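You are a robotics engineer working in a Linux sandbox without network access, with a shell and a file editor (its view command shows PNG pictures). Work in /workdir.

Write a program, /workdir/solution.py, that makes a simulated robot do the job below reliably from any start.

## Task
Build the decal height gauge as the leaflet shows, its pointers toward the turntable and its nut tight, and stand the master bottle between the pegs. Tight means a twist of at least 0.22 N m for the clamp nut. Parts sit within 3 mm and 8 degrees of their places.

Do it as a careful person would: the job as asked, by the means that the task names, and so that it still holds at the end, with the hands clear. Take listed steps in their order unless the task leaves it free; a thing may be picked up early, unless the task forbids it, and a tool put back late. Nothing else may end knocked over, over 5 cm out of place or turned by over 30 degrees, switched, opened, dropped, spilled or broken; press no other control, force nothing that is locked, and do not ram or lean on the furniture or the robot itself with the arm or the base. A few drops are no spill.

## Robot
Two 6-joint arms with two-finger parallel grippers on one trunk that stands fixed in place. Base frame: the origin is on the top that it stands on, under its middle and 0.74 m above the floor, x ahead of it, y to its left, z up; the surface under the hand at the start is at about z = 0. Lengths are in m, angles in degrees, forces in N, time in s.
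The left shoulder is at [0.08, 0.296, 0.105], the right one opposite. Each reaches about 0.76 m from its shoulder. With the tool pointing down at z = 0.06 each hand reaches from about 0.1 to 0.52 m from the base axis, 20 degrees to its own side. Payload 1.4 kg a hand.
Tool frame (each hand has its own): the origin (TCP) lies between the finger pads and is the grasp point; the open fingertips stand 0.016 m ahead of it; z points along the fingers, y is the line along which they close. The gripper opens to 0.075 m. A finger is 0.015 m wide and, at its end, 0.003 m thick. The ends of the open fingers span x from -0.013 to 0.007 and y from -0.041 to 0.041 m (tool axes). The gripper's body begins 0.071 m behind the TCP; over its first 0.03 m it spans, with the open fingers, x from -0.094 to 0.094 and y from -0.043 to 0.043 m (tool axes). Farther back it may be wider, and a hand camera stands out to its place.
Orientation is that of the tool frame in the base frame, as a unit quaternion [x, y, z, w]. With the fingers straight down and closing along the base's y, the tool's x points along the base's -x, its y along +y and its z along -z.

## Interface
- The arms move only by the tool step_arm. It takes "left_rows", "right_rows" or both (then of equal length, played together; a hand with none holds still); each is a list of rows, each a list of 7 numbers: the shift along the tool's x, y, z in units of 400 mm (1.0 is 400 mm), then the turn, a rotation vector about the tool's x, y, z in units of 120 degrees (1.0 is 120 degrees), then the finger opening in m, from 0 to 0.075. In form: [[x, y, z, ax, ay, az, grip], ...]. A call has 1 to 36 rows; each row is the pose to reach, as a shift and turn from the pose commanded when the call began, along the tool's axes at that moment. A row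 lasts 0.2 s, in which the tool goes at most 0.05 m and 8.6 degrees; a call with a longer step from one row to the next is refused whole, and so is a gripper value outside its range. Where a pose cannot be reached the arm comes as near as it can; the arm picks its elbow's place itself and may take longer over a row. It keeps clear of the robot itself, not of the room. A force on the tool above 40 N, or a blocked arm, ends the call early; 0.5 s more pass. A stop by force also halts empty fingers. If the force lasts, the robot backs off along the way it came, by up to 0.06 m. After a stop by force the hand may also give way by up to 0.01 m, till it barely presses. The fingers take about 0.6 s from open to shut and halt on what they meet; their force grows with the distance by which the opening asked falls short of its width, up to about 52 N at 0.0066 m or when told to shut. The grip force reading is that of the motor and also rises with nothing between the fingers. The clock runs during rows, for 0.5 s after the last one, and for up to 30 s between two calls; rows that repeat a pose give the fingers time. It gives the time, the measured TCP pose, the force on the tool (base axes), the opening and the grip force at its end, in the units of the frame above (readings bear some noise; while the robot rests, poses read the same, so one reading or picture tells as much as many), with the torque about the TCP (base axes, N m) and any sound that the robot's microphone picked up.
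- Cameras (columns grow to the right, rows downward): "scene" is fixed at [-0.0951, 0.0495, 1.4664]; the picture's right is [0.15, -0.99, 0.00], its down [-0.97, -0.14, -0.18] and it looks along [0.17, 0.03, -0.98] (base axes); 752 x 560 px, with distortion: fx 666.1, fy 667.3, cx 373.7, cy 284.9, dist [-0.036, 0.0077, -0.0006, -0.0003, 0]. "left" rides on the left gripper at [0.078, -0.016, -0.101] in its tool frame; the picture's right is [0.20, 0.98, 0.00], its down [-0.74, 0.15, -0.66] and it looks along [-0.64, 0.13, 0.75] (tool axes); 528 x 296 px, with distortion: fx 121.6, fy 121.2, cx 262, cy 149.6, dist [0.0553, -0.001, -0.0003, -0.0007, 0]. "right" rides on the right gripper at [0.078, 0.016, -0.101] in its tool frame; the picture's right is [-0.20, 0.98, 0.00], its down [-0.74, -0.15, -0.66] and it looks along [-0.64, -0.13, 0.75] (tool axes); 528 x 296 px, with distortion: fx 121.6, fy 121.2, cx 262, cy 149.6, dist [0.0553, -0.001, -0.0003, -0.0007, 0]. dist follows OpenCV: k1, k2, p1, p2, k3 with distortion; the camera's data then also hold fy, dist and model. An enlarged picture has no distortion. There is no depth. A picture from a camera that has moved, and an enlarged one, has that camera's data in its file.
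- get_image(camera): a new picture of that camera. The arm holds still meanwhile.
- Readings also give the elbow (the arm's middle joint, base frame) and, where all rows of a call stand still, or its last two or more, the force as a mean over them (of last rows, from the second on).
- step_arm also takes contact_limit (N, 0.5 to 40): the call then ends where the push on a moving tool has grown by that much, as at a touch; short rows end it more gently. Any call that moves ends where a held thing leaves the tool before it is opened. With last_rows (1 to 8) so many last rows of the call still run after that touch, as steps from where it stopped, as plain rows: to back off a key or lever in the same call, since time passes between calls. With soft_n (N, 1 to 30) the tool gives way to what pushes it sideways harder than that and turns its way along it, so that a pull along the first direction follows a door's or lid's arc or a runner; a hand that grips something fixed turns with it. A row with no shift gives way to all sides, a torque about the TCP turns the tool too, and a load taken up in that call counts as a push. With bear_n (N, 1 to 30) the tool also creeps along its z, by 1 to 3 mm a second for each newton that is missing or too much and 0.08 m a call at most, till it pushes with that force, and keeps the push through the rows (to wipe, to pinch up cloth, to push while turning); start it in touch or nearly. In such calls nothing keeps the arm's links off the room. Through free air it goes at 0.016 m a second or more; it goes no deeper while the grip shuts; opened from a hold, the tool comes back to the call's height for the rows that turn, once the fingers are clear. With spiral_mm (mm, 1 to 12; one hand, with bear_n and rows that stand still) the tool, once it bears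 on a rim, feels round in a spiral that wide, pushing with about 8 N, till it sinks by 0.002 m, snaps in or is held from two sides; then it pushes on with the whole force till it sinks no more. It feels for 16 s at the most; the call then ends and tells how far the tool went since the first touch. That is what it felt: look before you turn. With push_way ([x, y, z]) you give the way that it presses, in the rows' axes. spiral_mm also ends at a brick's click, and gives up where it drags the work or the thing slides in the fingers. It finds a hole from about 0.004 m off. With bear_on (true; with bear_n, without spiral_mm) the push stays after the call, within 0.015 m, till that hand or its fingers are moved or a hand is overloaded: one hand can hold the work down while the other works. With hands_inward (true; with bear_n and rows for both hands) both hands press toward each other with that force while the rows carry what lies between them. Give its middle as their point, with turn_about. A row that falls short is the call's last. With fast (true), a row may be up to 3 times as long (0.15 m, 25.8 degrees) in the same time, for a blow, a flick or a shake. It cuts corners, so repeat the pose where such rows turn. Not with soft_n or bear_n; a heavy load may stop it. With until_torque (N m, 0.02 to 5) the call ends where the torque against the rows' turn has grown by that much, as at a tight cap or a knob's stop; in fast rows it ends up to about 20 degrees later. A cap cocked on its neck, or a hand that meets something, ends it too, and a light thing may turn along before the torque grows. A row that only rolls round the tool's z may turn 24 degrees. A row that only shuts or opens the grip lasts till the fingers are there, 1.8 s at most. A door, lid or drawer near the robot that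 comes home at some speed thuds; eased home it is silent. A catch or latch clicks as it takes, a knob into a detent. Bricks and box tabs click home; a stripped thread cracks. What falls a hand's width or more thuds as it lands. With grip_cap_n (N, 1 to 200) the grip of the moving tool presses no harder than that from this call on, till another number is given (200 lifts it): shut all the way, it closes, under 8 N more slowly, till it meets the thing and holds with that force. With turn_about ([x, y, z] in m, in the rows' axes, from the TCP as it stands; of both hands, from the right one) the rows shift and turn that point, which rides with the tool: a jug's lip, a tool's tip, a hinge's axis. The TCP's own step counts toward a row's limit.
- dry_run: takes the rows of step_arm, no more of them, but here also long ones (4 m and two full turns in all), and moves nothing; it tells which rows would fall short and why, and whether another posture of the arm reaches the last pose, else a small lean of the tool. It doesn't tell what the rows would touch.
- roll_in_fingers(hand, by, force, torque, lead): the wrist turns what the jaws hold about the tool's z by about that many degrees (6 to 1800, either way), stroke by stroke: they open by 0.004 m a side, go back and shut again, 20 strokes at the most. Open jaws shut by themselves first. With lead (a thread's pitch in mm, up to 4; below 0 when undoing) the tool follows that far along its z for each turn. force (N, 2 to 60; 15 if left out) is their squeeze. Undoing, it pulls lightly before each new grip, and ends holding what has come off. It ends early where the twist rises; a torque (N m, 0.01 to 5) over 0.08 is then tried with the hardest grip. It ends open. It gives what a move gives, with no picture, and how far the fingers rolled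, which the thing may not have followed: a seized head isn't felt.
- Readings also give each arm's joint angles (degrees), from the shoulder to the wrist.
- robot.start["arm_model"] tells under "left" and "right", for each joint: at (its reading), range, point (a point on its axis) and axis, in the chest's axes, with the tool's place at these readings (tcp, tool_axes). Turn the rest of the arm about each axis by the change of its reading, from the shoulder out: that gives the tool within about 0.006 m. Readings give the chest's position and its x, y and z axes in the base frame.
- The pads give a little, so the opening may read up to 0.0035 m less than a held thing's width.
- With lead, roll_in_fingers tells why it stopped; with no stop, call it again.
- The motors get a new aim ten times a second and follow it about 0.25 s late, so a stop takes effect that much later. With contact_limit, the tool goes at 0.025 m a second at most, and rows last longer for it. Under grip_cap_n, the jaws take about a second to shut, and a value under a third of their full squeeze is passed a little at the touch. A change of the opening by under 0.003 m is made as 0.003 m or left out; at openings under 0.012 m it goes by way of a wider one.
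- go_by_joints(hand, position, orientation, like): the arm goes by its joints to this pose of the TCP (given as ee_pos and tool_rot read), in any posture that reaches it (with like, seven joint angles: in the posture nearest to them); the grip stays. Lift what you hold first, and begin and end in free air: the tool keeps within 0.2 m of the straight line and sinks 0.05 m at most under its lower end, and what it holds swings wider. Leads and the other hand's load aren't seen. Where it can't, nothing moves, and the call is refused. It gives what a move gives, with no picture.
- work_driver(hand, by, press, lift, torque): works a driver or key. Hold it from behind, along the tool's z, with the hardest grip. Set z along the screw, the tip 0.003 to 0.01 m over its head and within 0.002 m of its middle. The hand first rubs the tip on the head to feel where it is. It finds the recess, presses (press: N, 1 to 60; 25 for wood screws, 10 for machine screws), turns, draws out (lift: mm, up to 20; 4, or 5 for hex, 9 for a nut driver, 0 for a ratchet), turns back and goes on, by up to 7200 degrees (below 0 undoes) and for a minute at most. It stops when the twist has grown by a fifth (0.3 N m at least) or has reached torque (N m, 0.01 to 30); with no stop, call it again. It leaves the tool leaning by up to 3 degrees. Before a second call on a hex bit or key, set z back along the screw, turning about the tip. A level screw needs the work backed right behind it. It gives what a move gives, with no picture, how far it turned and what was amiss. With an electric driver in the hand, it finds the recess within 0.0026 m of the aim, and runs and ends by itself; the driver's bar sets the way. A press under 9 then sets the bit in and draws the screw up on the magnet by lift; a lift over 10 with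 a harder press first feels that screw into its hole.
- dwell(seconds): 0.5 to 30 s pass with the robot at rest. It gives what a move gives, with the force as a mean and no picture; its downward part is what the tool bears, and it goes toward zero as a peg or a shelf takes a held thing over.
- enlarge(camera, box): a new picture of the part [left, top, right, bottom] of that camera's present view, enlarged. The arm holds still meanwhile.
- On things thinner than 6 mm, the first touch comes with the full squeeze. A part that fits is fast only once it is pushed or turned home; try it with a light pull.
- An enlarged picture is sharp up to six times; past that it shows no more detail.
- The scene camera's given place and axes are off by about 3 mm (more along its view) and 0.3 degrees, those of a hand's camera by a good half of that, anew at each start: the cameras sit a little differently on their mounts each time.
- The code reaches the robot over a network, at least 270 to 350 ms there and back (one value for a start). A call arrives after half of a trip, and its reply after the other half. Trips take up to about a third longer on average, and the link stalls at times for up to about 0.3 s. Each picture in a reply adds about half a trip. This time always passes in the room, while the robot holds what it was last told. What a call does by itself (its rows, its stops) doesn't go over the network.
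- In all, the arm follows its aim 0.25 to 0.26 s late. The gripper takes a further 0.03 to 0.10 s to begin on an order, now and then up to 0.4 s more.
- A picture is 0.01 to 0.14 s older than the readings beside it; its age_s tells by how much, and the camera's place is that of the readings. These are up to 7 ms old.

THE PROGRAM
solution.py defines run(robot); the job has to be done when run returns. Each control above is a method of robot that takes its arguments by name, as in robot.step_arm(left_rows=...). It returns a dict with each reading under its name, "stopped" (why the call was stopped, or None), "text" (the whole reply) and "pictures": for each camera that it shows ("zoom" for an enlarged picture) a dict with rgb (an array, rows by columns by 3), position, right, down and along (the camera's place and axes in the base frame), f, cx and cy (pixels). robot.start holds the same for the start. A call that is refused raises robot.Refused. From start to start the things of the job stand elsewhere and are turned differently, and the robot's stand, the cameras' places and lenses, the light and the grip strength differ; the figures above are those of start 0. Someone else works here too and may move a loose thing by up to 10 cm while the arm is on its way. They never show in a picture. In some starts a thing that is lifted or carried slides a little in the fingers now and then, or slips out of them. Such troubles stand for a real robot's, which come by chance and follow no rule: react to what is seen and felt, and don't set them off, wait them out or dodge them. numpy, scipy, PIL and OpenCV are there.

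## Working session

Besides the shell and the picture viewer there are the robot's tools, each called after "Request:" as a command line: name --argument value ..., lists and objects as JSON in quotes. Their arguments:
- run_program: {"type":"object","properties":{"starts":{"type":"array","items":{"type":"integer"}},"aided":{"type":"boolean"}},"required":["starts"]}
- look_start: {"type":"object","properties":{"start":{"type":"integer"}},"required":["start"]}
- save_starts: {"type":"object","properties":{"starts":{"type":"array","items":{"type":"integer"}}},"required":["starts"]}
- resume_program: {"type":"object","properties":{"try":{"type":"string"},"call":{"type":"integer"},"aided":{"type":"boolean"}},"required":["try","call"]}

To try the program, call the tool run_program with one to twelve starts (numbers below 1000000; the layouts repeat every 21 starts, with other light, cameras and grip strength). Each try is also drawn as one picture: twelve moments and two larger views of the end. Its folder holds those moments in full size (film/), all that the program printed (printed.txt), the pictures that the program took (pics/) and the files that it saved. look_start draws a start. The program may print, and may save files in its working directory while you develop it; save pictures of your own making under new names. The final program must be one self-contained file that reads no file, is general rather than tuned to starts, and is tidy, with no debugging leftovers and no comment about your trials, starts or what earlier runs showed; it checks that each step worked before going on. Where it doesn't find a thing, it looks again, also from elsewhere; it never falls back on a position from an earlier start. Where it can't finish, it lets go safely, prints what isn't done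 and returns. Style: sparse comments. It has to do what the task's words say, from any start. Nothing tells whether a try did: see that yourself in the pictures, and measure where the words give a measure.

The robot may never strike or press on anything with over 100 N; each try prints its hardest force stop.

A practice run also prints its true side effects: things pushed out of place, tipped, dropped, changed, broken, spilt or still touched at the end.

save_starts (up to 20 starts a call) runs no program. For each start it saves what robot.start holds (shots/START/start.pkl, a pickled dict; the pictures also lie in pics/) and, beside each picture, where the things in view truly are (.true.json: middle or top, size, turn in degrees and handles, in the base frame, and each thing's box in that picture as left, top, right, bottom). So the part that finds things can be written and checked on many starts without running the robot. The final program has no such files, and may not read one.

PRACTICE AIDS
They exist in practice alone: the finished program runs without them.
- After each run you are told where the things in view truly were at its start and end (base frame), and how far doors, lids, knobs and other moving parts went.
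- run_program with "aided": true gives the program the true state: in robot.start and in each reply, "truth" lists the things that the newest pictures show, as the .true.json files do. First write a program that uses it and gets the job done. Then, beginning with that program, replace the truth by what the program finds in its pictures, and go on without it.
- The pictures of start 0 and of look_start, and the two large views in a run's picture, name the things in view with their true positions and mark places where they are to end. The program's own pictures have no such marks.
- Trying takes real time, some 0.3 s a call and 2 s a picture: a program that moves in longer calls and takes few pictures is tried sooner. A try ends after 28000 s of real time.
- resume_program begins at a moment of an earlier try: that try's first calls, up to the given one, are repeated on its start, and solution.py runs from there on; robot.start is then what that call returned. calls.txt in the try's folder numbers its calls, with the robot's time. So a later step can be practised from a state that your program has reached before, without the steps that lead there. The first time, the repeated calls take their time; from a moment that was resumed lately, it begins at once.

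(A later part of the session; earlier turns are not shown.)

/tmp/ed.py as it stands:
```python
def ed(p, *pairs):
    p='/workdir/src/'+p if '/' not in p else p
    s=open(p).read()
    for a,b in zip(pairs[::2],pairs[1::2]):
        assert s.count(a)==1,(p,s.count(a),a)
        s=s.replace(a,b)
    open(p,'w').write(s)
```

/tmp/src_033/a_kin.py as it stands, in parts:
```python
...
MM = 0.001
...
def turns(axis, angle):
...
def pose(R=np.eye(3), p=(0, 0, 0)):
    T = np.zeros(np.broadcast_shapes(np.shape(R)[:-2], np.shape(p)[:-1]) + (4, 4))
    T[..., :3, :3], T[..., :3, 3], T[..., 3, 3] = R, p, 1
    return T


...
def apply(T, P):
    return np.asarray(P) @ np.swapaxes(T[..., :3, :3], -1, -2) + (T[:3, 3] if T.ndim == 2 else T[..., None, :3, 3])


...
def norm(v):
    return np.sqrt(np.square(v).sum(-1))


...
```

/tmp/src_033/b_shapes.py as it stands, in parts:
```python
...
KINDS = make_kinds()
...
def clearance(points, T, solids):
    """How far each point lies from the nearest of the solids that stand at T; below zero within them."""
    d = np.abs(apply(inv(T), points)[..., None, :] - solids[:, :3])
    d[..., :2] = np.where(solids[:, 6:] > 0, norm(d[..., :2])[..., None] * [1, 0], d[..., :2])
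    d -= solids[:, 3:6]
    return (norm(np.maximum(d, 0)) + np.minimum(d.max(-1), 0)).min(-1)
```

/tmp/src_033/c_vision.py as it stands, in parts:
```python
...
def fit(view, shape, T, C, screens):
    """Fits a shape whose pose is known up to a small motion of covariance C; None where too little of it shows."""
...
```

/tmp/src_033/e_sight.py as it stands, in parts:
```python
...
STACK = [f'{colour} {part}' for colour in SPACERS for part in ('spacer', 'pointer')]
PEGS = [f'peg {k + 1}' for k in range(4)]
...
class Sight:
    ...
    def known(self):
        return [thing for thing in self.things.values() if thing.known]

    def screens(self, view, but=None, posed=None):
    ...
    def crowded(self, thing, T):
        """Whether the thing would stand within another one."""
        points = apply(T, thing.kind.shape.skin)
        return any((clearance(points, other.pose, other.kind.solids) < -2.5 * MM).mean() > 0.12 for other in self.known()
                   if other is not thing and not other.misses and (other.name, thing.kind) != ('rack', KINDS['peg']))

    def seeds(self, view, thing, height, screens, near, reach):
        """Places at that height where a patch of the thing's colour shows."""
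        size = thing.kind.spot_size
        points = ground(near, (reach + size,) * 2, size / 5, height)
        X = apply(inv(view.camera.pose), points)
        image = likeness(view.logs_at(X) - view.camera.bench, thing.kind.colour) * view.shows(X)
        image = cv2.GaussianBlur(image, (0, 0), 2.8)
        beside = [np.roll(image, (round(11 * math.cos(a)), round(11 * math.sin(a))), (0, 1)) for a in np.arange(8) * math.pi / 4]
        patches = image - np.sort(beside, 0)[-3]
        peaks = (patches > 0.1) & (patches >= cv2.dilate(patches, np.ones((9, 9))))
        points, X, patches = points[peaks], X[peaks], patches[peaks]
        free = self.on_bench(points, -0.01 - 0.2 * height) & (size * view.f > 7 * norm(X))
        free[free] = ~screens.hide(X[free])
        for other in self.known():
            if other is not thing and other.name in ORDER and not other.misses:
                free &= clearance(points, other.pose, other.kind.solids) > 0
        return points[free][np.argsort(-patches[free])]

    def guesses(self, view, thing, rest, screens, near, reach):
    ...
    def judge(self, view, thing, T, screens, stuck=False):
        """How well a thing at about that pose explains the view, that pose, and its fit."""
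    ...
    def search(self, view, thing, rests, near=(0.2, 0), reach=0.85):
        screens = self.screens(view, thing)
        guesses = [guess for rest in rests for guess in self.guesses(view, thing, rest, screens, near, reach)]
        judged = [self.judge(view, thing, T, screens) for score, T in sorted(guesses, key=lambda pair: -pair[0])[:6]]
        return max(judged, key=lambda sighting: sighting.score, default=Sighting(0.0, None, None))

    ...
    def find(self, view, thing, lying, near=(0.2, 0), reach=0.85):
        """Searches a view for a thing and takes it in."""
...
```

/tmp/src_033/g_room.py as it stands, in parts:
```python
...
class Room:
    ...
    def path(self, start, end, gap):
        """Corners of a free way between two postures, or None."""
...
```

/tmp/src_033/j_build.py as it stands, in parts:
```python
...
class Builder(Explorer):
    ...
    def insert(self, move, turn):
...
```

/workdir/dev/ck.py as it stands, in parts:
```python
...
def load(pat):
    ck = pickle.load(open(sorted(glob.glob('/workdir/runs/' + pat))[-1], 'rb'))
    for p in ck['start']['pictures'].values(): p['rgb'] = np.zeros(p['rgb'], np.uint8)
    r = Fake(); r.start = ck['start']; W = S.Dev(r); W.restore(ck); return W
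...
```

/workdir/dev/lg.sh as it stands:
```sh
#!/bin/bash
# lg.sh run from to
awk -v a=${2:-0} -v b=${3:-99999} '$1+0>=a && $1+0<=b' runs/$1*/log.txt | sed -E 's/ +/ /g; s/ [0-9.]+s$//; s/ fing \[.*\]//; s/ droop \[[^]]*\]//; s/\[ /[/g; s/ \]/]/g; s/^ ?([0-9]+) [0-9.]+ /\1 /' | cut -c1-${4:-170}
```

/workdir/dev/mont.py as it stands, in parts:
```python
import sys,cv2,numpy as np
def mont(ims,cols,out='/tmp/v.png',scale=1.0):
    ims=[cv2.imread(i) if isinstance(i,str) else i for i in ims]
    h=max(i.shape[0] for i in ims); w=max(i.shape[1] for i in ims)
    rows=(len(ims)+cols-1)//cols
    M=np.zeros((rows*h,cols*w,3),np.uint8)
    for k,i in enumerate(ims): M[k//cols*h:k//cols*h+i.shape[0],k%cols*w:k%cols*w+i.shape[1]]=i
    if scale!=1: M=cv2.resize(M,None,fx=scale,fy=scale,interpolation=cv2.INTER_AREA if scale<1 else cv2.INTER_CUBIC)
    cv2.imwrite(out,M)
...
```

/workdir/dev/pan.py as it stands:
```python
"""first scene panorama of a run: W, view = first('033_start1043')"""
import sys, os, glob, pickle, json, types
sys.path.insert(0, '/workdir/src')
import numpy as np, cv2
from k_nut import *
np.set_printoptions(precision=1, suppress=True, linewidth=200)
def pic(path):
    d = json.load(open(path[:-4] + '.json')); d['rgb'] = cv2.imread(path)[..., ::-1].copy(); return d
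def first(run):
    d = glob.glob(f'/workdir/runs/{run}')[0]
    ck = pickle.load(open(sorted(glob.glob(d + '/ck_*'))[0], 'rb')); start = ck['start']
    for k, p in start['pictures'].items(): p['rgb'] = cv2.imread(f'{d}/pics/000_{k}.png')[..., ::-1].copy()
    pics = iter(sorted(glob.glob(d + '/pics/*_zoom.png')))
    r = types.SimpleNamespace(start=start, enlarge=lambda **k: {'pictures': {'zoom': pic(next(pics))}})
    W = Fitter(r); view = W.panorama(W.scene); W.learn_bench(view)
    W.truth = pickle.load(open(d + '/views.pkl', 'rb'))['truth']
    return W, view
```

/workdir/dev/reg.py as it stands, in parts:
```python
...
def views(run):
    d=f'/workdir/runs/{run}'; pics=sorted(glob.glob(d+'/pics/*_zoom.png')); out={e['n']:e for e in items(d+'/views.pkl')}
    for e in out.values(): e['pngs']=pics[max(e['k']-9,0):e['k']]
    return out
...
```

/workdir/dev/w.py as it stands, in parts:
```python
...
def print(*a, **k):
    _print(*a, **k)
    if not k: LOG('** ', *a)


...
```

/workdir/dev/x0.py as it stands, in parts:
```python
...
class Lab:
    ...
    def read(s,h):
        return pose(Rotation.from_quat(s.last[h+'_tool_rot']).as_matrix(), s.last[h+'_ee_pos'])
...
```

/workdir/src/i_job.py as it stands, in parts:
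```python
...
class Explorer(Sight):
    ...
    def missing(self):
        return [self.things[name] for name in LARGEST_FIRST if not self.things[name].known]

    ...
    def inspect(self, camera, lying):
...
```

View /workdir/runs/033_start1058/ov/0009.jpg

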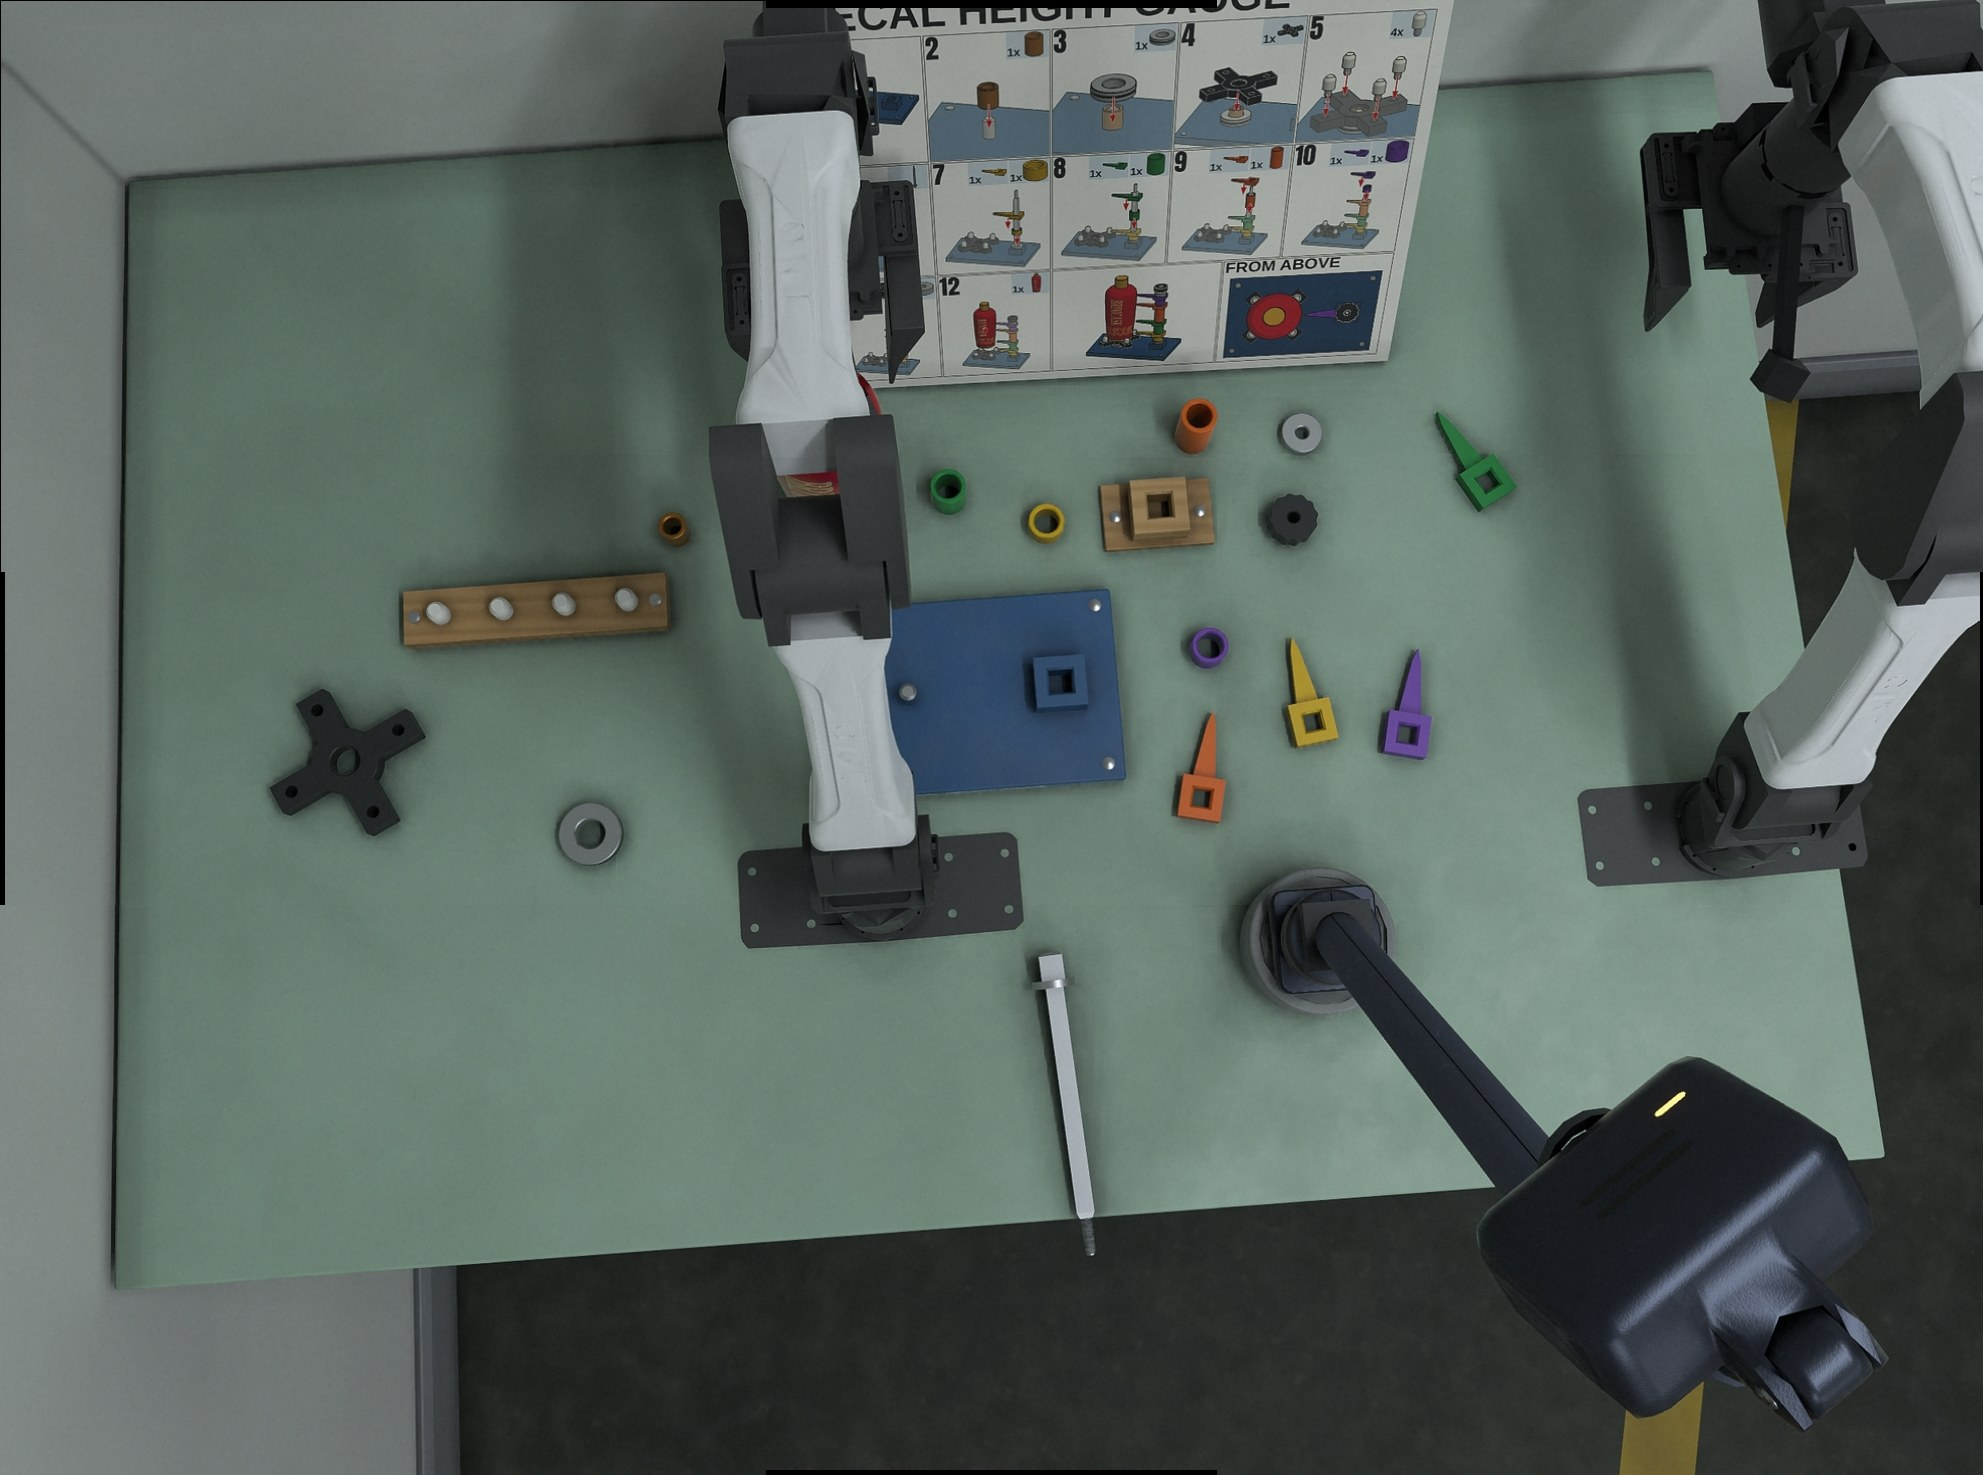

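```bash
cd /workdir/dev; nproc; ls ../runs | sed 's/.*start//' | sort -un | tr '\n' ' '; cat > /tmp/a.py <<'E'
from pan import *
W, v = first('033_start1058')
for t in W.missing():
    if t.name == 'column': break
    W.find(v, t, 0)
t = W.things['column']; sc = W.screens(v, t); rest = t.kind.rests[1]
print(W.seeds(v, t, 0.01, sc, (0.2, 0), 0.85)[:40] * 1000)
g = sorted(W.guesses(v, t, rest, sc, (0.2, 0), 0.85), key=lambda p: -p[0])
for s, T in g[:14]:
    j = W.judge(v, t, T, sc); print(f'{s:.2f}', T[:3, 3] * 1000, f'{j.score:.2f}', j.fit and f'{j.fit.score:.2f} {j.fit.share:.2f}')
print([ (t['name'], t['centre'], t['yaw'], t['tilt']) for t in W.truth if 'column' in t['name']])
E
export PYTHONPATH=.:$PYTHONPATH; OMP_NUM_THREADS=1 python /tmp/a.py
```

```text
2
0 1 2 3 4 5 6 7 8 9 10 11 12 13 14 16 18 19 20 21 34 36 38 42 63 84 105 106 108 109 111 112 114 116 117 118 123 126 1004 1010 1039 1040 1043 1044 1045 1047 1048 1049 1058 [[ 505.2  842.8   10. ]
 [ 370.8  842.8   10. ]
 [ 239.6  842.8   10. ]
 [ -26.   846.    10. ]
 [  82.8  846.    10. ]
 [ 438.   842.8   10. ]
 [ 556.4  842.8   10. ]
 [-118.8  846.    10. ]
 [  41.2  846.    10. ]
 [ 140.4  846.    10. ]
 [ 329.2  842.8   10. ]
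 [ 287.6  846.    10. ]
 [ 367.6  -37.2   10. ]
 [ -16.4  177.2   10. ]
 [  66.8 -222.8   10. ]
 [  34.8  378.8   10. ]
 [-144.4  170.8   10. ]
 [  38.  -254.8   10. ]
 [ -93.2  174.    10. ]
 [  70.   222.    10. ]
 [ 425.2  -50.    10. ]
 [ 457.2 -382.8   10. ]
 [ 454.  -322.    10. ]
 [ 351.6   49.2   10. ]
 [-186.   842.8   10. ]
 [ 188.4 -101.2   10. ]
 [-144.4  -21.2   10. ]]
0.72 [315.7 843.6  16.2] 0.25 0.25 1.00
0.71 [ 72.6 834.9  16.2] 0.22 0.22 1.00
0.71 [478.9 842.9  16.2] 0.21 0.21 1.00
0.69 [-135.7  839.    16.2] 0.21 0.21 1.00
0.68 [397.8 839.7  16.2] 0.21 0.21 1.00
0.68 [380.4 833.1  16.2] 0.22 0.22 1.00
0.66 [ 84.9 838.8  16.2] 0.22 0.22 1.00
0.65 [471.1 832.7  16.2] 0.21 0.21 1.00
0.65 [287.6 837.3  16.2] 0.28 0.28 1.00
0.64 [623.9 839.3  16.2] 0.28 0.28 1.00
0.64 [396.  842.8  16.2] 0.25 0.25 1.00
0.64 [410.5 842.2  16.2] 0.28 0.28 1.00
0.64 [308.9 844.1  16.2] 0.26 0.26 1.00
0.63 [603.  836.9  16.2] 0.21 0.21 1.00
[('square column', [-0.096, 0.178, 0.01], -86.0, 93)]
```

```bash
cd /workdir/dev; cat > dt.py <<'E'
"""detection on the first scene panorama of every recorded start"""
from pan import *
import time
KN = {'bronze bush': 'bush', 'thrust bearing': 'bearing', 'turntable cross': 'cross', 'centring peg': 'peg', 'square column': 'column',
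      'thick washer': 'washer', 'clamp nut': 'nut', 'master bottle': 'bottle'}
def truths(d):
    out = {}
    with open(d + '/views.pkl', 'rb') as f:
        while True:
            try: e = pickle.load(f)
            except Exception: break
            for t in e.get('truth') or (): out.setdefault(KN.get(t['name'], t['name']), []).append(t['centre'])
    return out
def runs():
    best = {}
    for d in sorted(glob.glob('/workdir/runs/*')):
        if os.path.exists(d + '/views.pkl') and glob.glob(d + '/ck_*') and os.path.exists(d + '/pics/009_zoom.png') and os.path.exists(d + '/ov/0009.jpg'):
            best[int(d.split('start')[1])] = d
    return best
def one(d):
    t0 = time.process_time(); W, v = first(os.path.basename(d)); tr = truths(d); W.panorama = lambda c: v
    W.scene.bench = None; W.inspect(W.scene, 0.62); bad = []
    for t in W.known():
        n = t.name.rstrip(' 1234')
        if n in tr:
            e = norm((np.array(tr[n]) - t.middle)[:, :2]).min()
            if e > 0.022: bad.append(f'{t.name}@{(t.middle * 1000).round().tolist()}')
    pegs = [t.middle for t in W.known() if t.name in PEGS]
    if any(norm(a - b) < 0.01 for a, b in itertools.combinations(pegs, 2)): bad.append('double peg')
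    return f"{os.path.basename(d)[4:]} miss: {' '.join(t.name if t.name not in STACK else t.name[0] + t.name.split()[1][0] for t in W.missing()) if W.plate.known else 'PLATE'} {'FALSE ' + str(bad) if bad else ''} {time.process_time() - t0:.0f}s"
if __name__ == '__main__':
    from multiprocessing import Pool
    R = runs(); ds = [R[int(a)] for a in sys.argv[1:]] or [R[k] for k in sorted(R)]
    with Pool(2) as p:
        for line in p.imap(one, ds): print(line, flush=True)
E
export PYTHONPATH=.:$PYTHONPATH; time OMP_NUM_THREADS=1 python dt.py > /tmp/dt0.txt 2>&1; cat /tmp/dt0.txt
```

```text
start0 miss: bearing peg 4  7s
start1 miss: PLATE  1s
start2 miss: peg 4 column  7s
start3 miss: os bearing column  7s
start5 miss:   5s
start6 miss: peg 4 column FALSE ['bush@[366.0, 11.0, 10.0]'] 7s
start7 miss: holder yp op washer  7s
start8 miss: rack cross peg 1 peg 2 peg 3 peg 4 column  10s
start10 miss: ys peg 4 FALSE ['peg 3@[417.0, -39.0, 13.0]'] 8s
start11 miss: PLATE  1s
start13 miss: cross column  7s
start18 miss: op gs ps nut column  8s
start34 miss: cross  6s
start106 miss: bearing washer peg 2 peg 3 peg 4  10s
start108 miss: PLATE  1s
start109 miss: PLATE  1s
start111 miss: PLATE  1s
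start112 miss: holder op washer  7s
start114 miss: bottle bearing column  7s
start116 miss: bottle cross peg 4  7s
start117 miss: leaflet yp gp pp os nut bearing washer peg 1 peg 2 peg 3 peg 4 column  4s
start118 miss: cross  6s
start123 miss: os cross washer  5s
start126 miss: os bearing peg 4  7s
start1004 miss: bush washer  6s
start1010 miss: bottle yp op ys bush cross peg 3 peg 4  8s
start1039 miss: bottle yp op pp bearing peg 3 peg 4 column  9s
start1040 miss: bottle rack cross bearing washer peg 3 peg 4 FALSE ['peg 1@[413.0, 138.0, 7.0]', 'peg 2@[390.0, 136.0, 13.0]'] 11s
start1043 miss: gs ps bush cross peg 3 peg 4 FALSE ['peg 2@[248.0, 82.0, 13.0]'] 7s
start1044 miss: cross peg 4 column FALSE ['bush@[431.0, 109.0, 10.0]'] 8s
start1045 miss: holder yp gs nut column  7s
start1047 miss: bottle cross bearing peg 3 peg 4 FALSE ['column@[400.0, -44.0, 103.0]'] 11s
start1048 miss: PLATE  1s
start1049 miss: bottle rack yp op bearing peg 4 FALSE ['double peg'] 9s
start1058 miss: bottle column  7s
real	1m53.932s
user	3m33.661s
sys	0m4.489s
```

```bash
cd /workdir; python - <<'E'
import sys; sys.path.insert(0,'/tmp')
from ed import ed
ed('e_sight.py', """        beside = [np.roll(image, (round(11 * math.cos(a)), round(11 * math.sin(a))), (0, 1)) for a in np.arange(8) * math.pi / 4]
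        patches = image - np.sort(beside, 0)[-3]
""", """        beside = [cv2.warpAffine(image, np.c_[np.eye(2), 11 * turns(2, k * math.pi / 4)[:2, 0]], image.shape[::-1],
                                 borderMode=cv2.BORDER_REPLICATE) for k in range(8)]
        patches = image - np.sort(beside, 0)[-3]
""",
"""        points = apply(T, thing.kind.shape.skin)
        return any((clearance(points, other.pose, other.kind.solids) < -2.5 * MM).mean() > 0.12 for other in self.known()
                   if other is not thing and not other.misses and (other.name, thing.kind) != ('rack', KINDS['peg']))
""", """        shape = thing.kind.shape
        points = apply(T, shape.middle + 0.8 * (shape.skin - shape.middle))
        return any((clearance(points, other.pose, other.kind.solids) < -MM).mean() > 0.12 for other in self.known()
                   if other is not thing and not other.misses and (other.name, thing.kind) != ('rack', KINDS['peg']))
""")
E
cat /tmp/ed.py; cd dev; python - <<'E'
import re
s=open('dt.py').read()
s=s.replace("""    W.scene.bench = None; W.inspect(W.scene, 0.62); bad = []
""","""    sc = {}; settle = W.settle; search = W.search; last = []
    def search2(view, thing, *a):
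        r = search(view, thing, *a); sc[thing.name] = max(sc.get(thing.name, 0), r.score); return r
    W.search = search2
    W.scene.bench = None; W.inspect(W.scene, 0.62); bad = []; low = []
""").replace("""bad.append(f'{t.name}@{(t.middle * 1000).round().tolist()}')
""","""bad.append(f'{t.name}@{(t.middle * 1000).round().tolist()} {sc[t.name]:.2f} up{t.pose[2, 2]:.0f}')
            elif sc[t.name] < 0.6: low.append(f'{t.name} {sc[t.name]:.2f}')
""").replace("{'FALSE '","{'low ' + str(low) if low else ''} {'FALSE '")
open('dt.py','w').write(s)
E
export PYTHONPATH=.:$PYTHONPATH; time OMP_NUM_THREADS=1 python dt.py > /tmp/dt1.txt 2>&1; cat /tmp/dt1.txt
```

```text
def ed(p, *pairs):
    p='/workdir/src/'+p if '/' not in p else p
    s=open(p).read()
    for a,b in zip(pairs[::2],pairs[1::2]):
        assert s.count(a)==1,(p,s.count(a),a)
        s=s.replace(a,b)
    open(p,'w').write(s)
start0 miss: bearing peg 4 low ['column 0.57']  8s
start1 miss: PLATE   1s
start2 miss: peg 4 column   8s
start3 miss: os bearing column   8s
start5 miss:    5s
start6 miss: bush peg 4 column   7s
start7 miss: holder yp op washer low ['column 0.52']  7s
start8 miss: rack cross peg 1 peg 2 peg 3 peg 4 column   10s
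start10 miss: ys peg 3 peg 4   8s
start11 miss: PLATE   1s
start13 miss: cross   5s
start18 miss: op gs ps nut column low ['yellow pointer 0.57']  7s
start34 miss: cross   5s
start106 miss: bearing washer column   8s
start108 miss: PLATE   1s
start109 miss: PLATE   1s
start111 miss: PLATE   1s
start112 miss: holder op washer column   7s
start114 miss: bottle bearing low ['column 0.58']  7s
start116 miss: bottle cross peg 4   7s
start117 miss: leaflet yp gp pp os nut bearing washer peg 1 peg 2 peg 3 peg 4 column   4s
start118 miss: cross   6s
start123 miss: os cross washer   5s
start126 miss: os bearing peg 4 low ['column 0.51']  7s
start1004 miss: bush low ['bearing 0.56']  6s
start1010 miss: bottle yp op ys bush cross peg 3 peg 4 column   8s
start1039 miss: bottle yp op pp bearing peg 3 peg 4 column   9s
start1040 miss: bottle rack cross bearing washer peg 4  FALSE ['peg 1@[412.0, 138.0, 7.0] 0.67 up-0', 'peg 2@[390.0, 136.0, 13.0] 0.50 up1', 'peg 3@[390.0, 90.0, 13.0] 0.48 up1'] 10s
start1043 miss: gs ps bush cross   5s
start1044 miss: bush cross peg 4 column   8s
start1045 miss: holder yp gs nut column   6s
start1047 miss: bottle cross bearing peg 4 low ['peg 3 0.56', 'column 0.53']  9s
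start1048 miss: PLATE   1s
start1049 miss: bottle rack yp op bearing peg 2 peg 3 peg 4 low ['cross 0.59']  7s
start1058 miss: bottle   6s
real	1m48.240s
user	3m25.594s
sys	0m3.158s
```

```bash
cd /workdir/dev; cat mont.py; cat > /tmp/b.py <<'E'
from dt import *
R = runs(); ims = []
for s in sys.argv[1:]:
    im = cv2.imread(R[int(s)] + '/ov/0009.jpg'); im = cv2.resize(im, (990, 740), interpolation=cv2.INTER_AREA); cv2.putText(im, s, (10, 30), 0, 1, (0, 255, 255), 2); ims.append(im)
while len(ims) % 2: ims.append(0 * ims[0])
cv2.imwrite('/tmp/v.png', np.vstack([np.hstack(ims[k:k + 2]) for k in range(0, len(ims), 2)]))
E
export PYTHONPATH=.:$PYTHONPATH; python /tmp/b.py 1040 1049 8 1039
```

```text
import sys,cv2,numpy as np
def mont(ims,cols,out='/tmp/v.png',scale=1.0):
    ims=[cv2.imread(i) if isinstance(i,str) else i for i in ims]
    h=max(i.shape[0] for i in ims); w=max(i.shape[1] for i in ims)
    rows=(len(ims)+cols-1)//cols
    M=np.zeros((rows*h,cols*w,3),np.uint8)
    for k,i in enumerate(ims): M[k//cols*h:k//cols*h+i.shape[0],k%cols*w:k%cols*w+i.shape[1]]=i
    if scale!=1: M=cv2.resize(M,None,fx=scale,fy=scale,interpolation=cv2.INTER_AREA if scale<1 else cv2.INTER_CUBIC)
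    cv2.imwrite(out,M)
if __name__=='__main__':
    mont(sys.argv[3:],int(sys.argv[1]),scale=float(sys.argv[2]))
```

View /tmp/v.png

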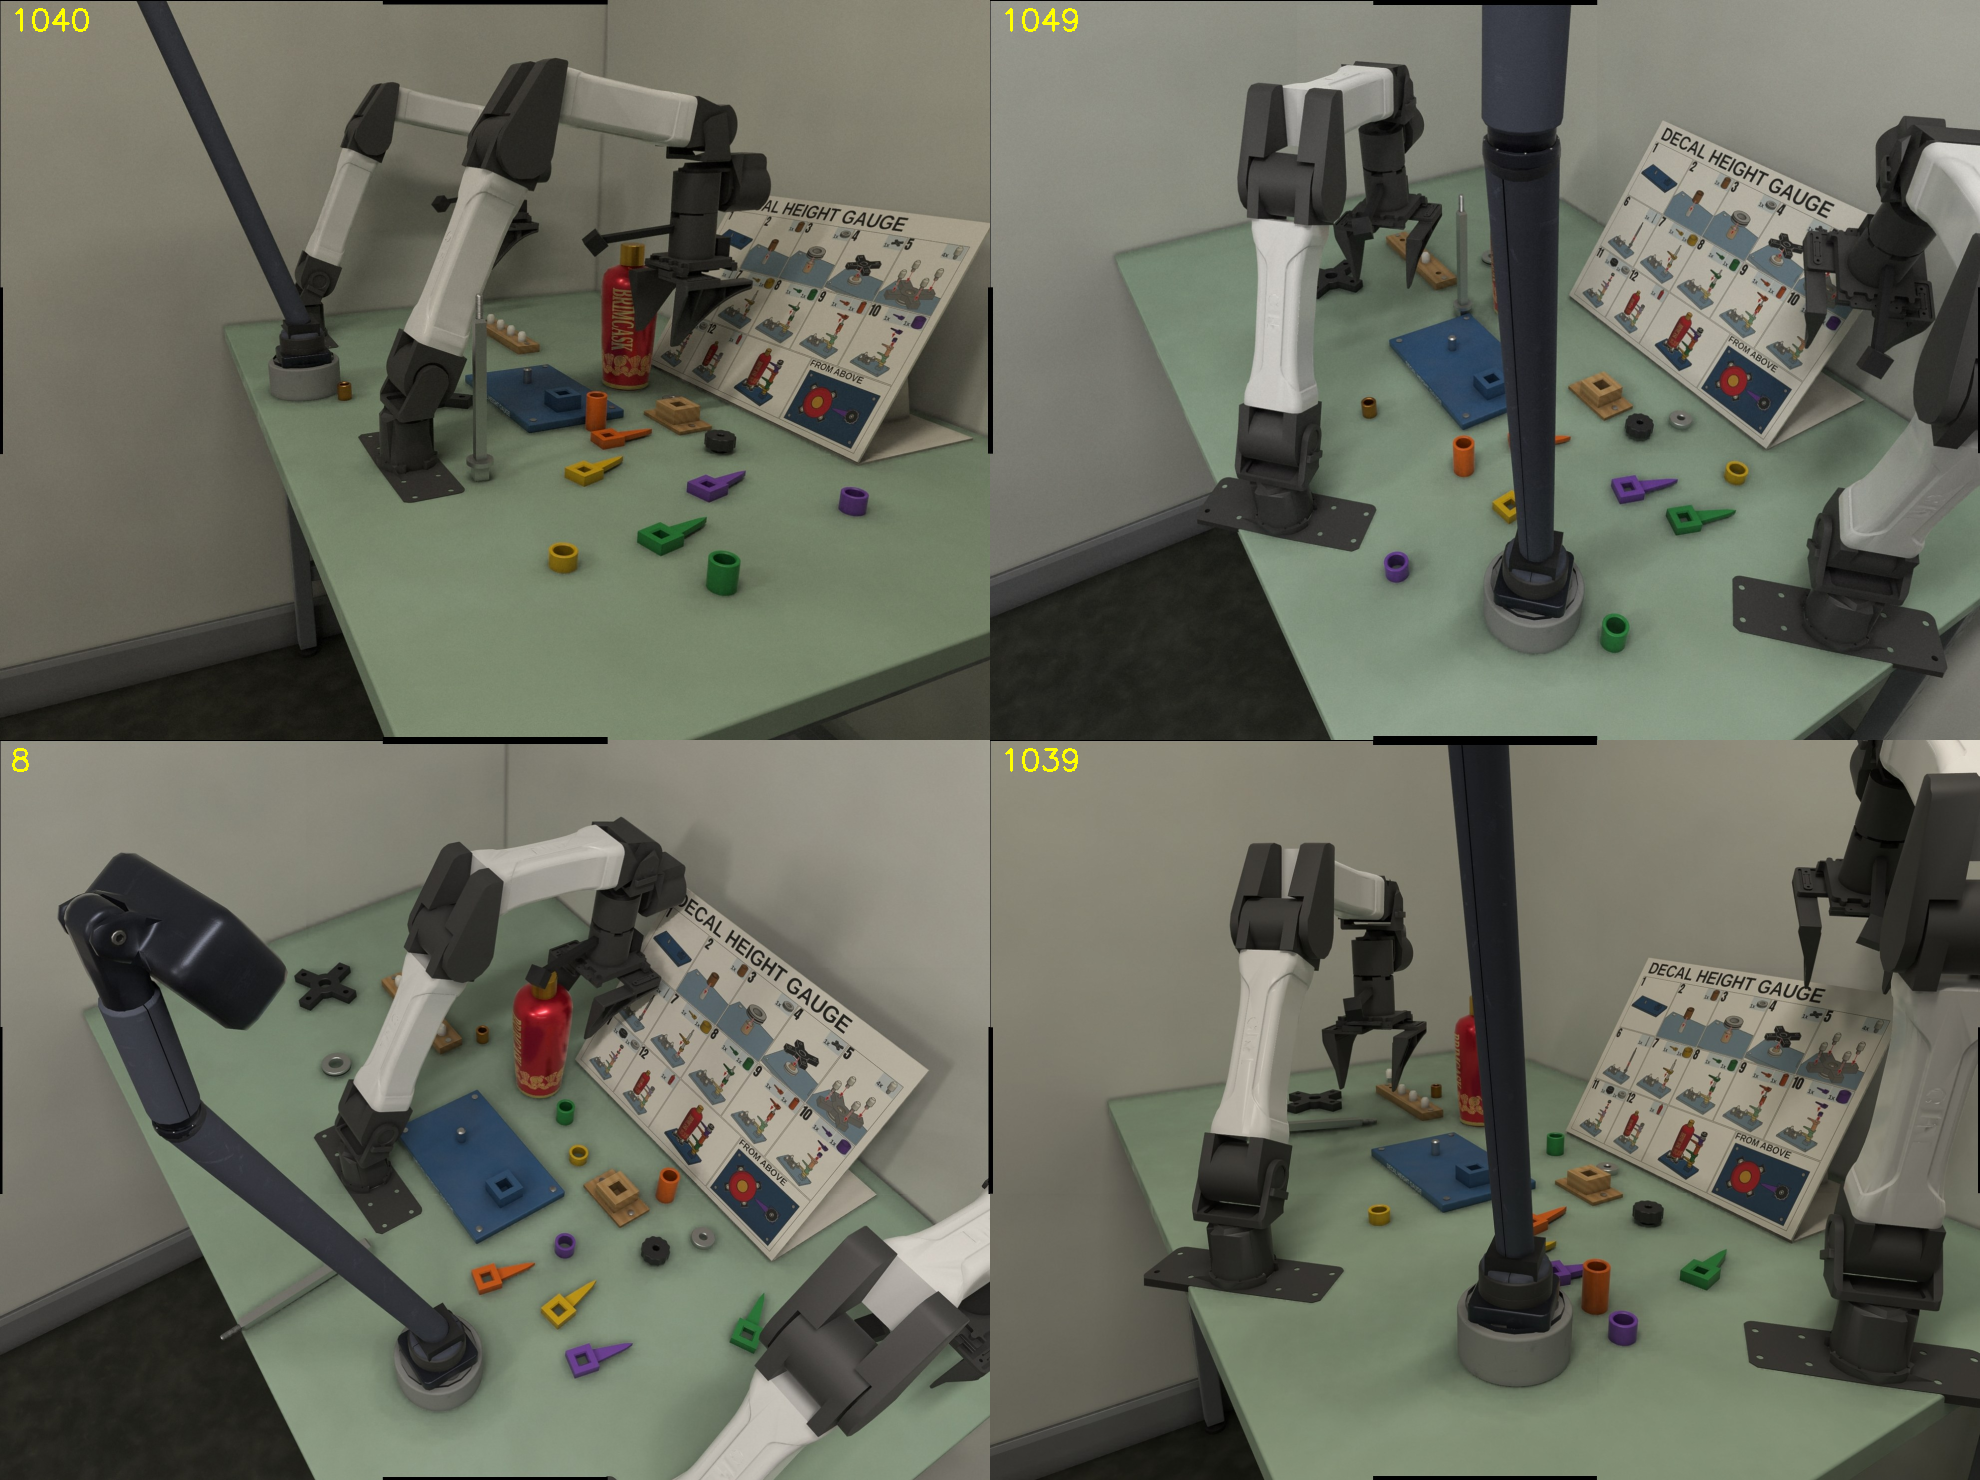

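```bash
cd /workdir; dev/lg.sh 033_start1049 0 99999 150 | grep -E 'found|\*\*|!!|==|pick' | head -44; grep -n "stopped on its way" runs/033_start1049/log.txt
```

```text
9 found plate [372.9 164.1 -0.] up 1.0
9 found leaflet [449.9 -101.2 -0.] up 1.0
9 found holder [359.1 -32.5 -0.] up 1.0
9 found green pointer [158. -150.4 -0.] up 1.0
9 found purple pointer [190.6 -83.9 -0.] up 1.0
9 found yellow spacer [247. -210.4 -0.] up 1.0
9 found green spacer [-12.4 -86.7 -0.] up 1.0
9 found orange spacer [182.4 115.9 -0.] up 1.0
9 found purple spacer [16. 147.4 -0.] up 1.0
9 found bush [253.7 265.2 -0.] up 1.0
9 found cross [559.1 444.1 -0.] up 1.0
9 found nut [298.8 -88.6 0.] up 1.0
9 found washer [334. -141.3 0.] up 1.0
9 found peg 1 [646.1 304.1 0.] up 1.0
9 found peg 2 [647.7 305.1 -0.] up 1.0
9 found peg 3 [647.3 305.1 -0.] up 1.0
9 found column [511.5 202.7 0.] up 1.0
22 found rack [656.4 318.2 -0.] up 1.0
22 found peg 4 [673.3 334.6 3.] up 1.0
32 found bottle [550.9 127.8 -0.] up 1.0
32 found yellow pointer [131.1 47.1 -0.] up 1.0
32 found orange pointer [239.9 55.1 0.] up 1.0
32 found bearing [695. 192.8 -0.] up 1.0
66 == bush
69 pick bush left grip 0 tilt 20 slant 0 cost 0.4 short 0 
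89 == bearing
92 pick bearing left grip 0 tilt 45 slant 0 cost 2.4 short 0 
116 == cross
119 pick cross left grip 0 tilt 28 slant 0 cost 0.7 short 0 
129 !! step_arm stopped in row 5 (left hand): the held thing left the tool; the commanded pose is now the measured one []
129 ** the left arm was stopped on its way
131 found cross [576.4 455. -0.] up 1.0
134 pick cross left grip 0 tilt 28 slant 0 cost 1.3 short 0 
157 == peg 1
160 ** no hand can take the peg 1 to its seat
163 ** no hand can take the peg 1 to its seat
166 ** no hand can take the peg 1 to its seat
169 ** no hand can take the peg 1 to its seat
172 ** no hand can take the peg 1 to its seat
175 ** no hand can take the peg 1 to its seat
178 ** no hand can take the peg 1 to its seat
181 ** no hand can take the peg 1 to its seat
184 ** no hand can take the peg 1 to its seat
187 ** no hand can take the peg 1 to its seat
105: 129  239.1 **  the left arm was stopped on its way
```

```bash
cd /workdir/dev; cat > fp.py <<'E'
from dt import *
import re
for d in sorted(glob.glob('/workdir/runs/' + sys.argv[1])):
    if not os.path.exists(d + '/log.txt'): continue
    tr = truths(d); cam = ''; bad = []; n = 0; first_part = None
    for l in open(d + '/log.txt'):
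        m = re.search(r' see (\w+) z([\d.]+)', l)
        if m: cam = m.group(1)[0] + m.group(2)
        if '== bush' in l: first_part = l.split()[0]
        m = re.search(r'^\s*(\d+).*found ([a-z ]+?)( \d)? \[(.*)\] up (\S+)', l)
        if m and m.group(2) in tr:
            p = np.array(m.group(4).split(), float) / 1000; k = KINDS[m.group(2)]; up = float(m.group(5))
            e = norm((np.array(tr[m.group(2)]) - p)[:, :2]).min()
            if e > 0.025 + (0.026 if 'pointer' in m.group(2) else 0) + (k.height / 2 if abs(up) < 0.9 else 0): bad.append(f'{m.group(1)}:{cam} {m.group(2)} {(p * 1000).round().astype(int).tolist()} up{up:.0f}')
    print(os.path.basename(d), 'survey ends', first_part, bad)
E
export PYTHONPATH=.:$PYTHONPATH; python fp.py '0[23][2-9]_*' 2>&1 | cut -c1-330
```

```text
022_start13 survey ends None []
023_start13 survey ends None []
024_start13 survey ends None []
025_start0 survey ends 33 []
025_start1 survey ends 60 []
025_start3 survey ends 33 []
025_start7 survey ends 51 []
027_start10 survey ends 80 ['9:s2.6 peg [417, -38, 0] up1', '80:r2.7 column [151, 467, 16] up-0']
027_start11 survey ends None []
027_start18 survey ends 71 ['51:r2.7 purple spacer [155, -300, 0] up1']
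027_start2 survey ends 33 []
027_start3 survey ends 33 ['203:s2.6 peg [265, -175, 0] up1', '525:l2.7 peg [268, -171, 0] up1', '868:s2.6 peg [565, 31, 0] up1', '1360:s2.6 peg [276, -179, 0] up1', '1649:s2.6 peg [568, 29, 0] up1', '1970:l2.7 peg [262, -176, 0] up1', '2226:s2.6 peg [267, -174, 0] up1']
027_start5 survey ends 22 []
027_start6 survey ends 33 ['9:s2.6 peg [282, -157, 0] up1', '654:r1.3 orange pointer [617, 124, 15] up-0']
027_start8 survey ends 140 []
028_start106 survey ends 115 []
028_start108 survey ends 86 []
028_start109 survey ends 105 []
028_start111 survey ends 105 []
028_start112 survey ends 66 []
028_start114 survey ends 66 []
028_start116 survey ends 66 []
028_start117 survey ends 77 []
028_start118 survey ends 66 []
028_start123 survey ends 426 ['137:l2.7 yellow pointer [384, -346, 0] up1', '165:r2.7 yellow spacer [254, -352, 0] up1', '165:r2.7 green spacer [583, -263, 0] up1', '165:r2.7 purple spacer [213, -324, 0] up1']
028_start126 survey ends 66 ['22:s2.6 peg [688, -338, 0] up1']
033_start1004 survey ends 66 []
033_start1010 survey ends 66 []
033_start1039 survey ends 66 ['32:l2.7 column [579, 8, 0] up1']
033_start1040 survey ends 66 []
033_start1043 survey ends 66 ['9:s2.6 peg [249, 82, 0] up1', '54:l2.7 bush [417, 116, 0] up1', '54:l2.7 peg [392, 147, 0] up1', '54:l2.7 peg [393, 147, 0] up1']
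033_start1044 survey ends 77 []
033_start1045 survey ends 66 []
033_start1047 survey ends 66 ['9:s2.6 column [400, -44, 0] up1']
033_start1048 survey ends 104 []
033_start1049 survey ends 66 []
033_start1058 survey ends 270 ['525:s2.6 bush [301, 99, 10] up0']
033_start123 survey ends 66 []
```

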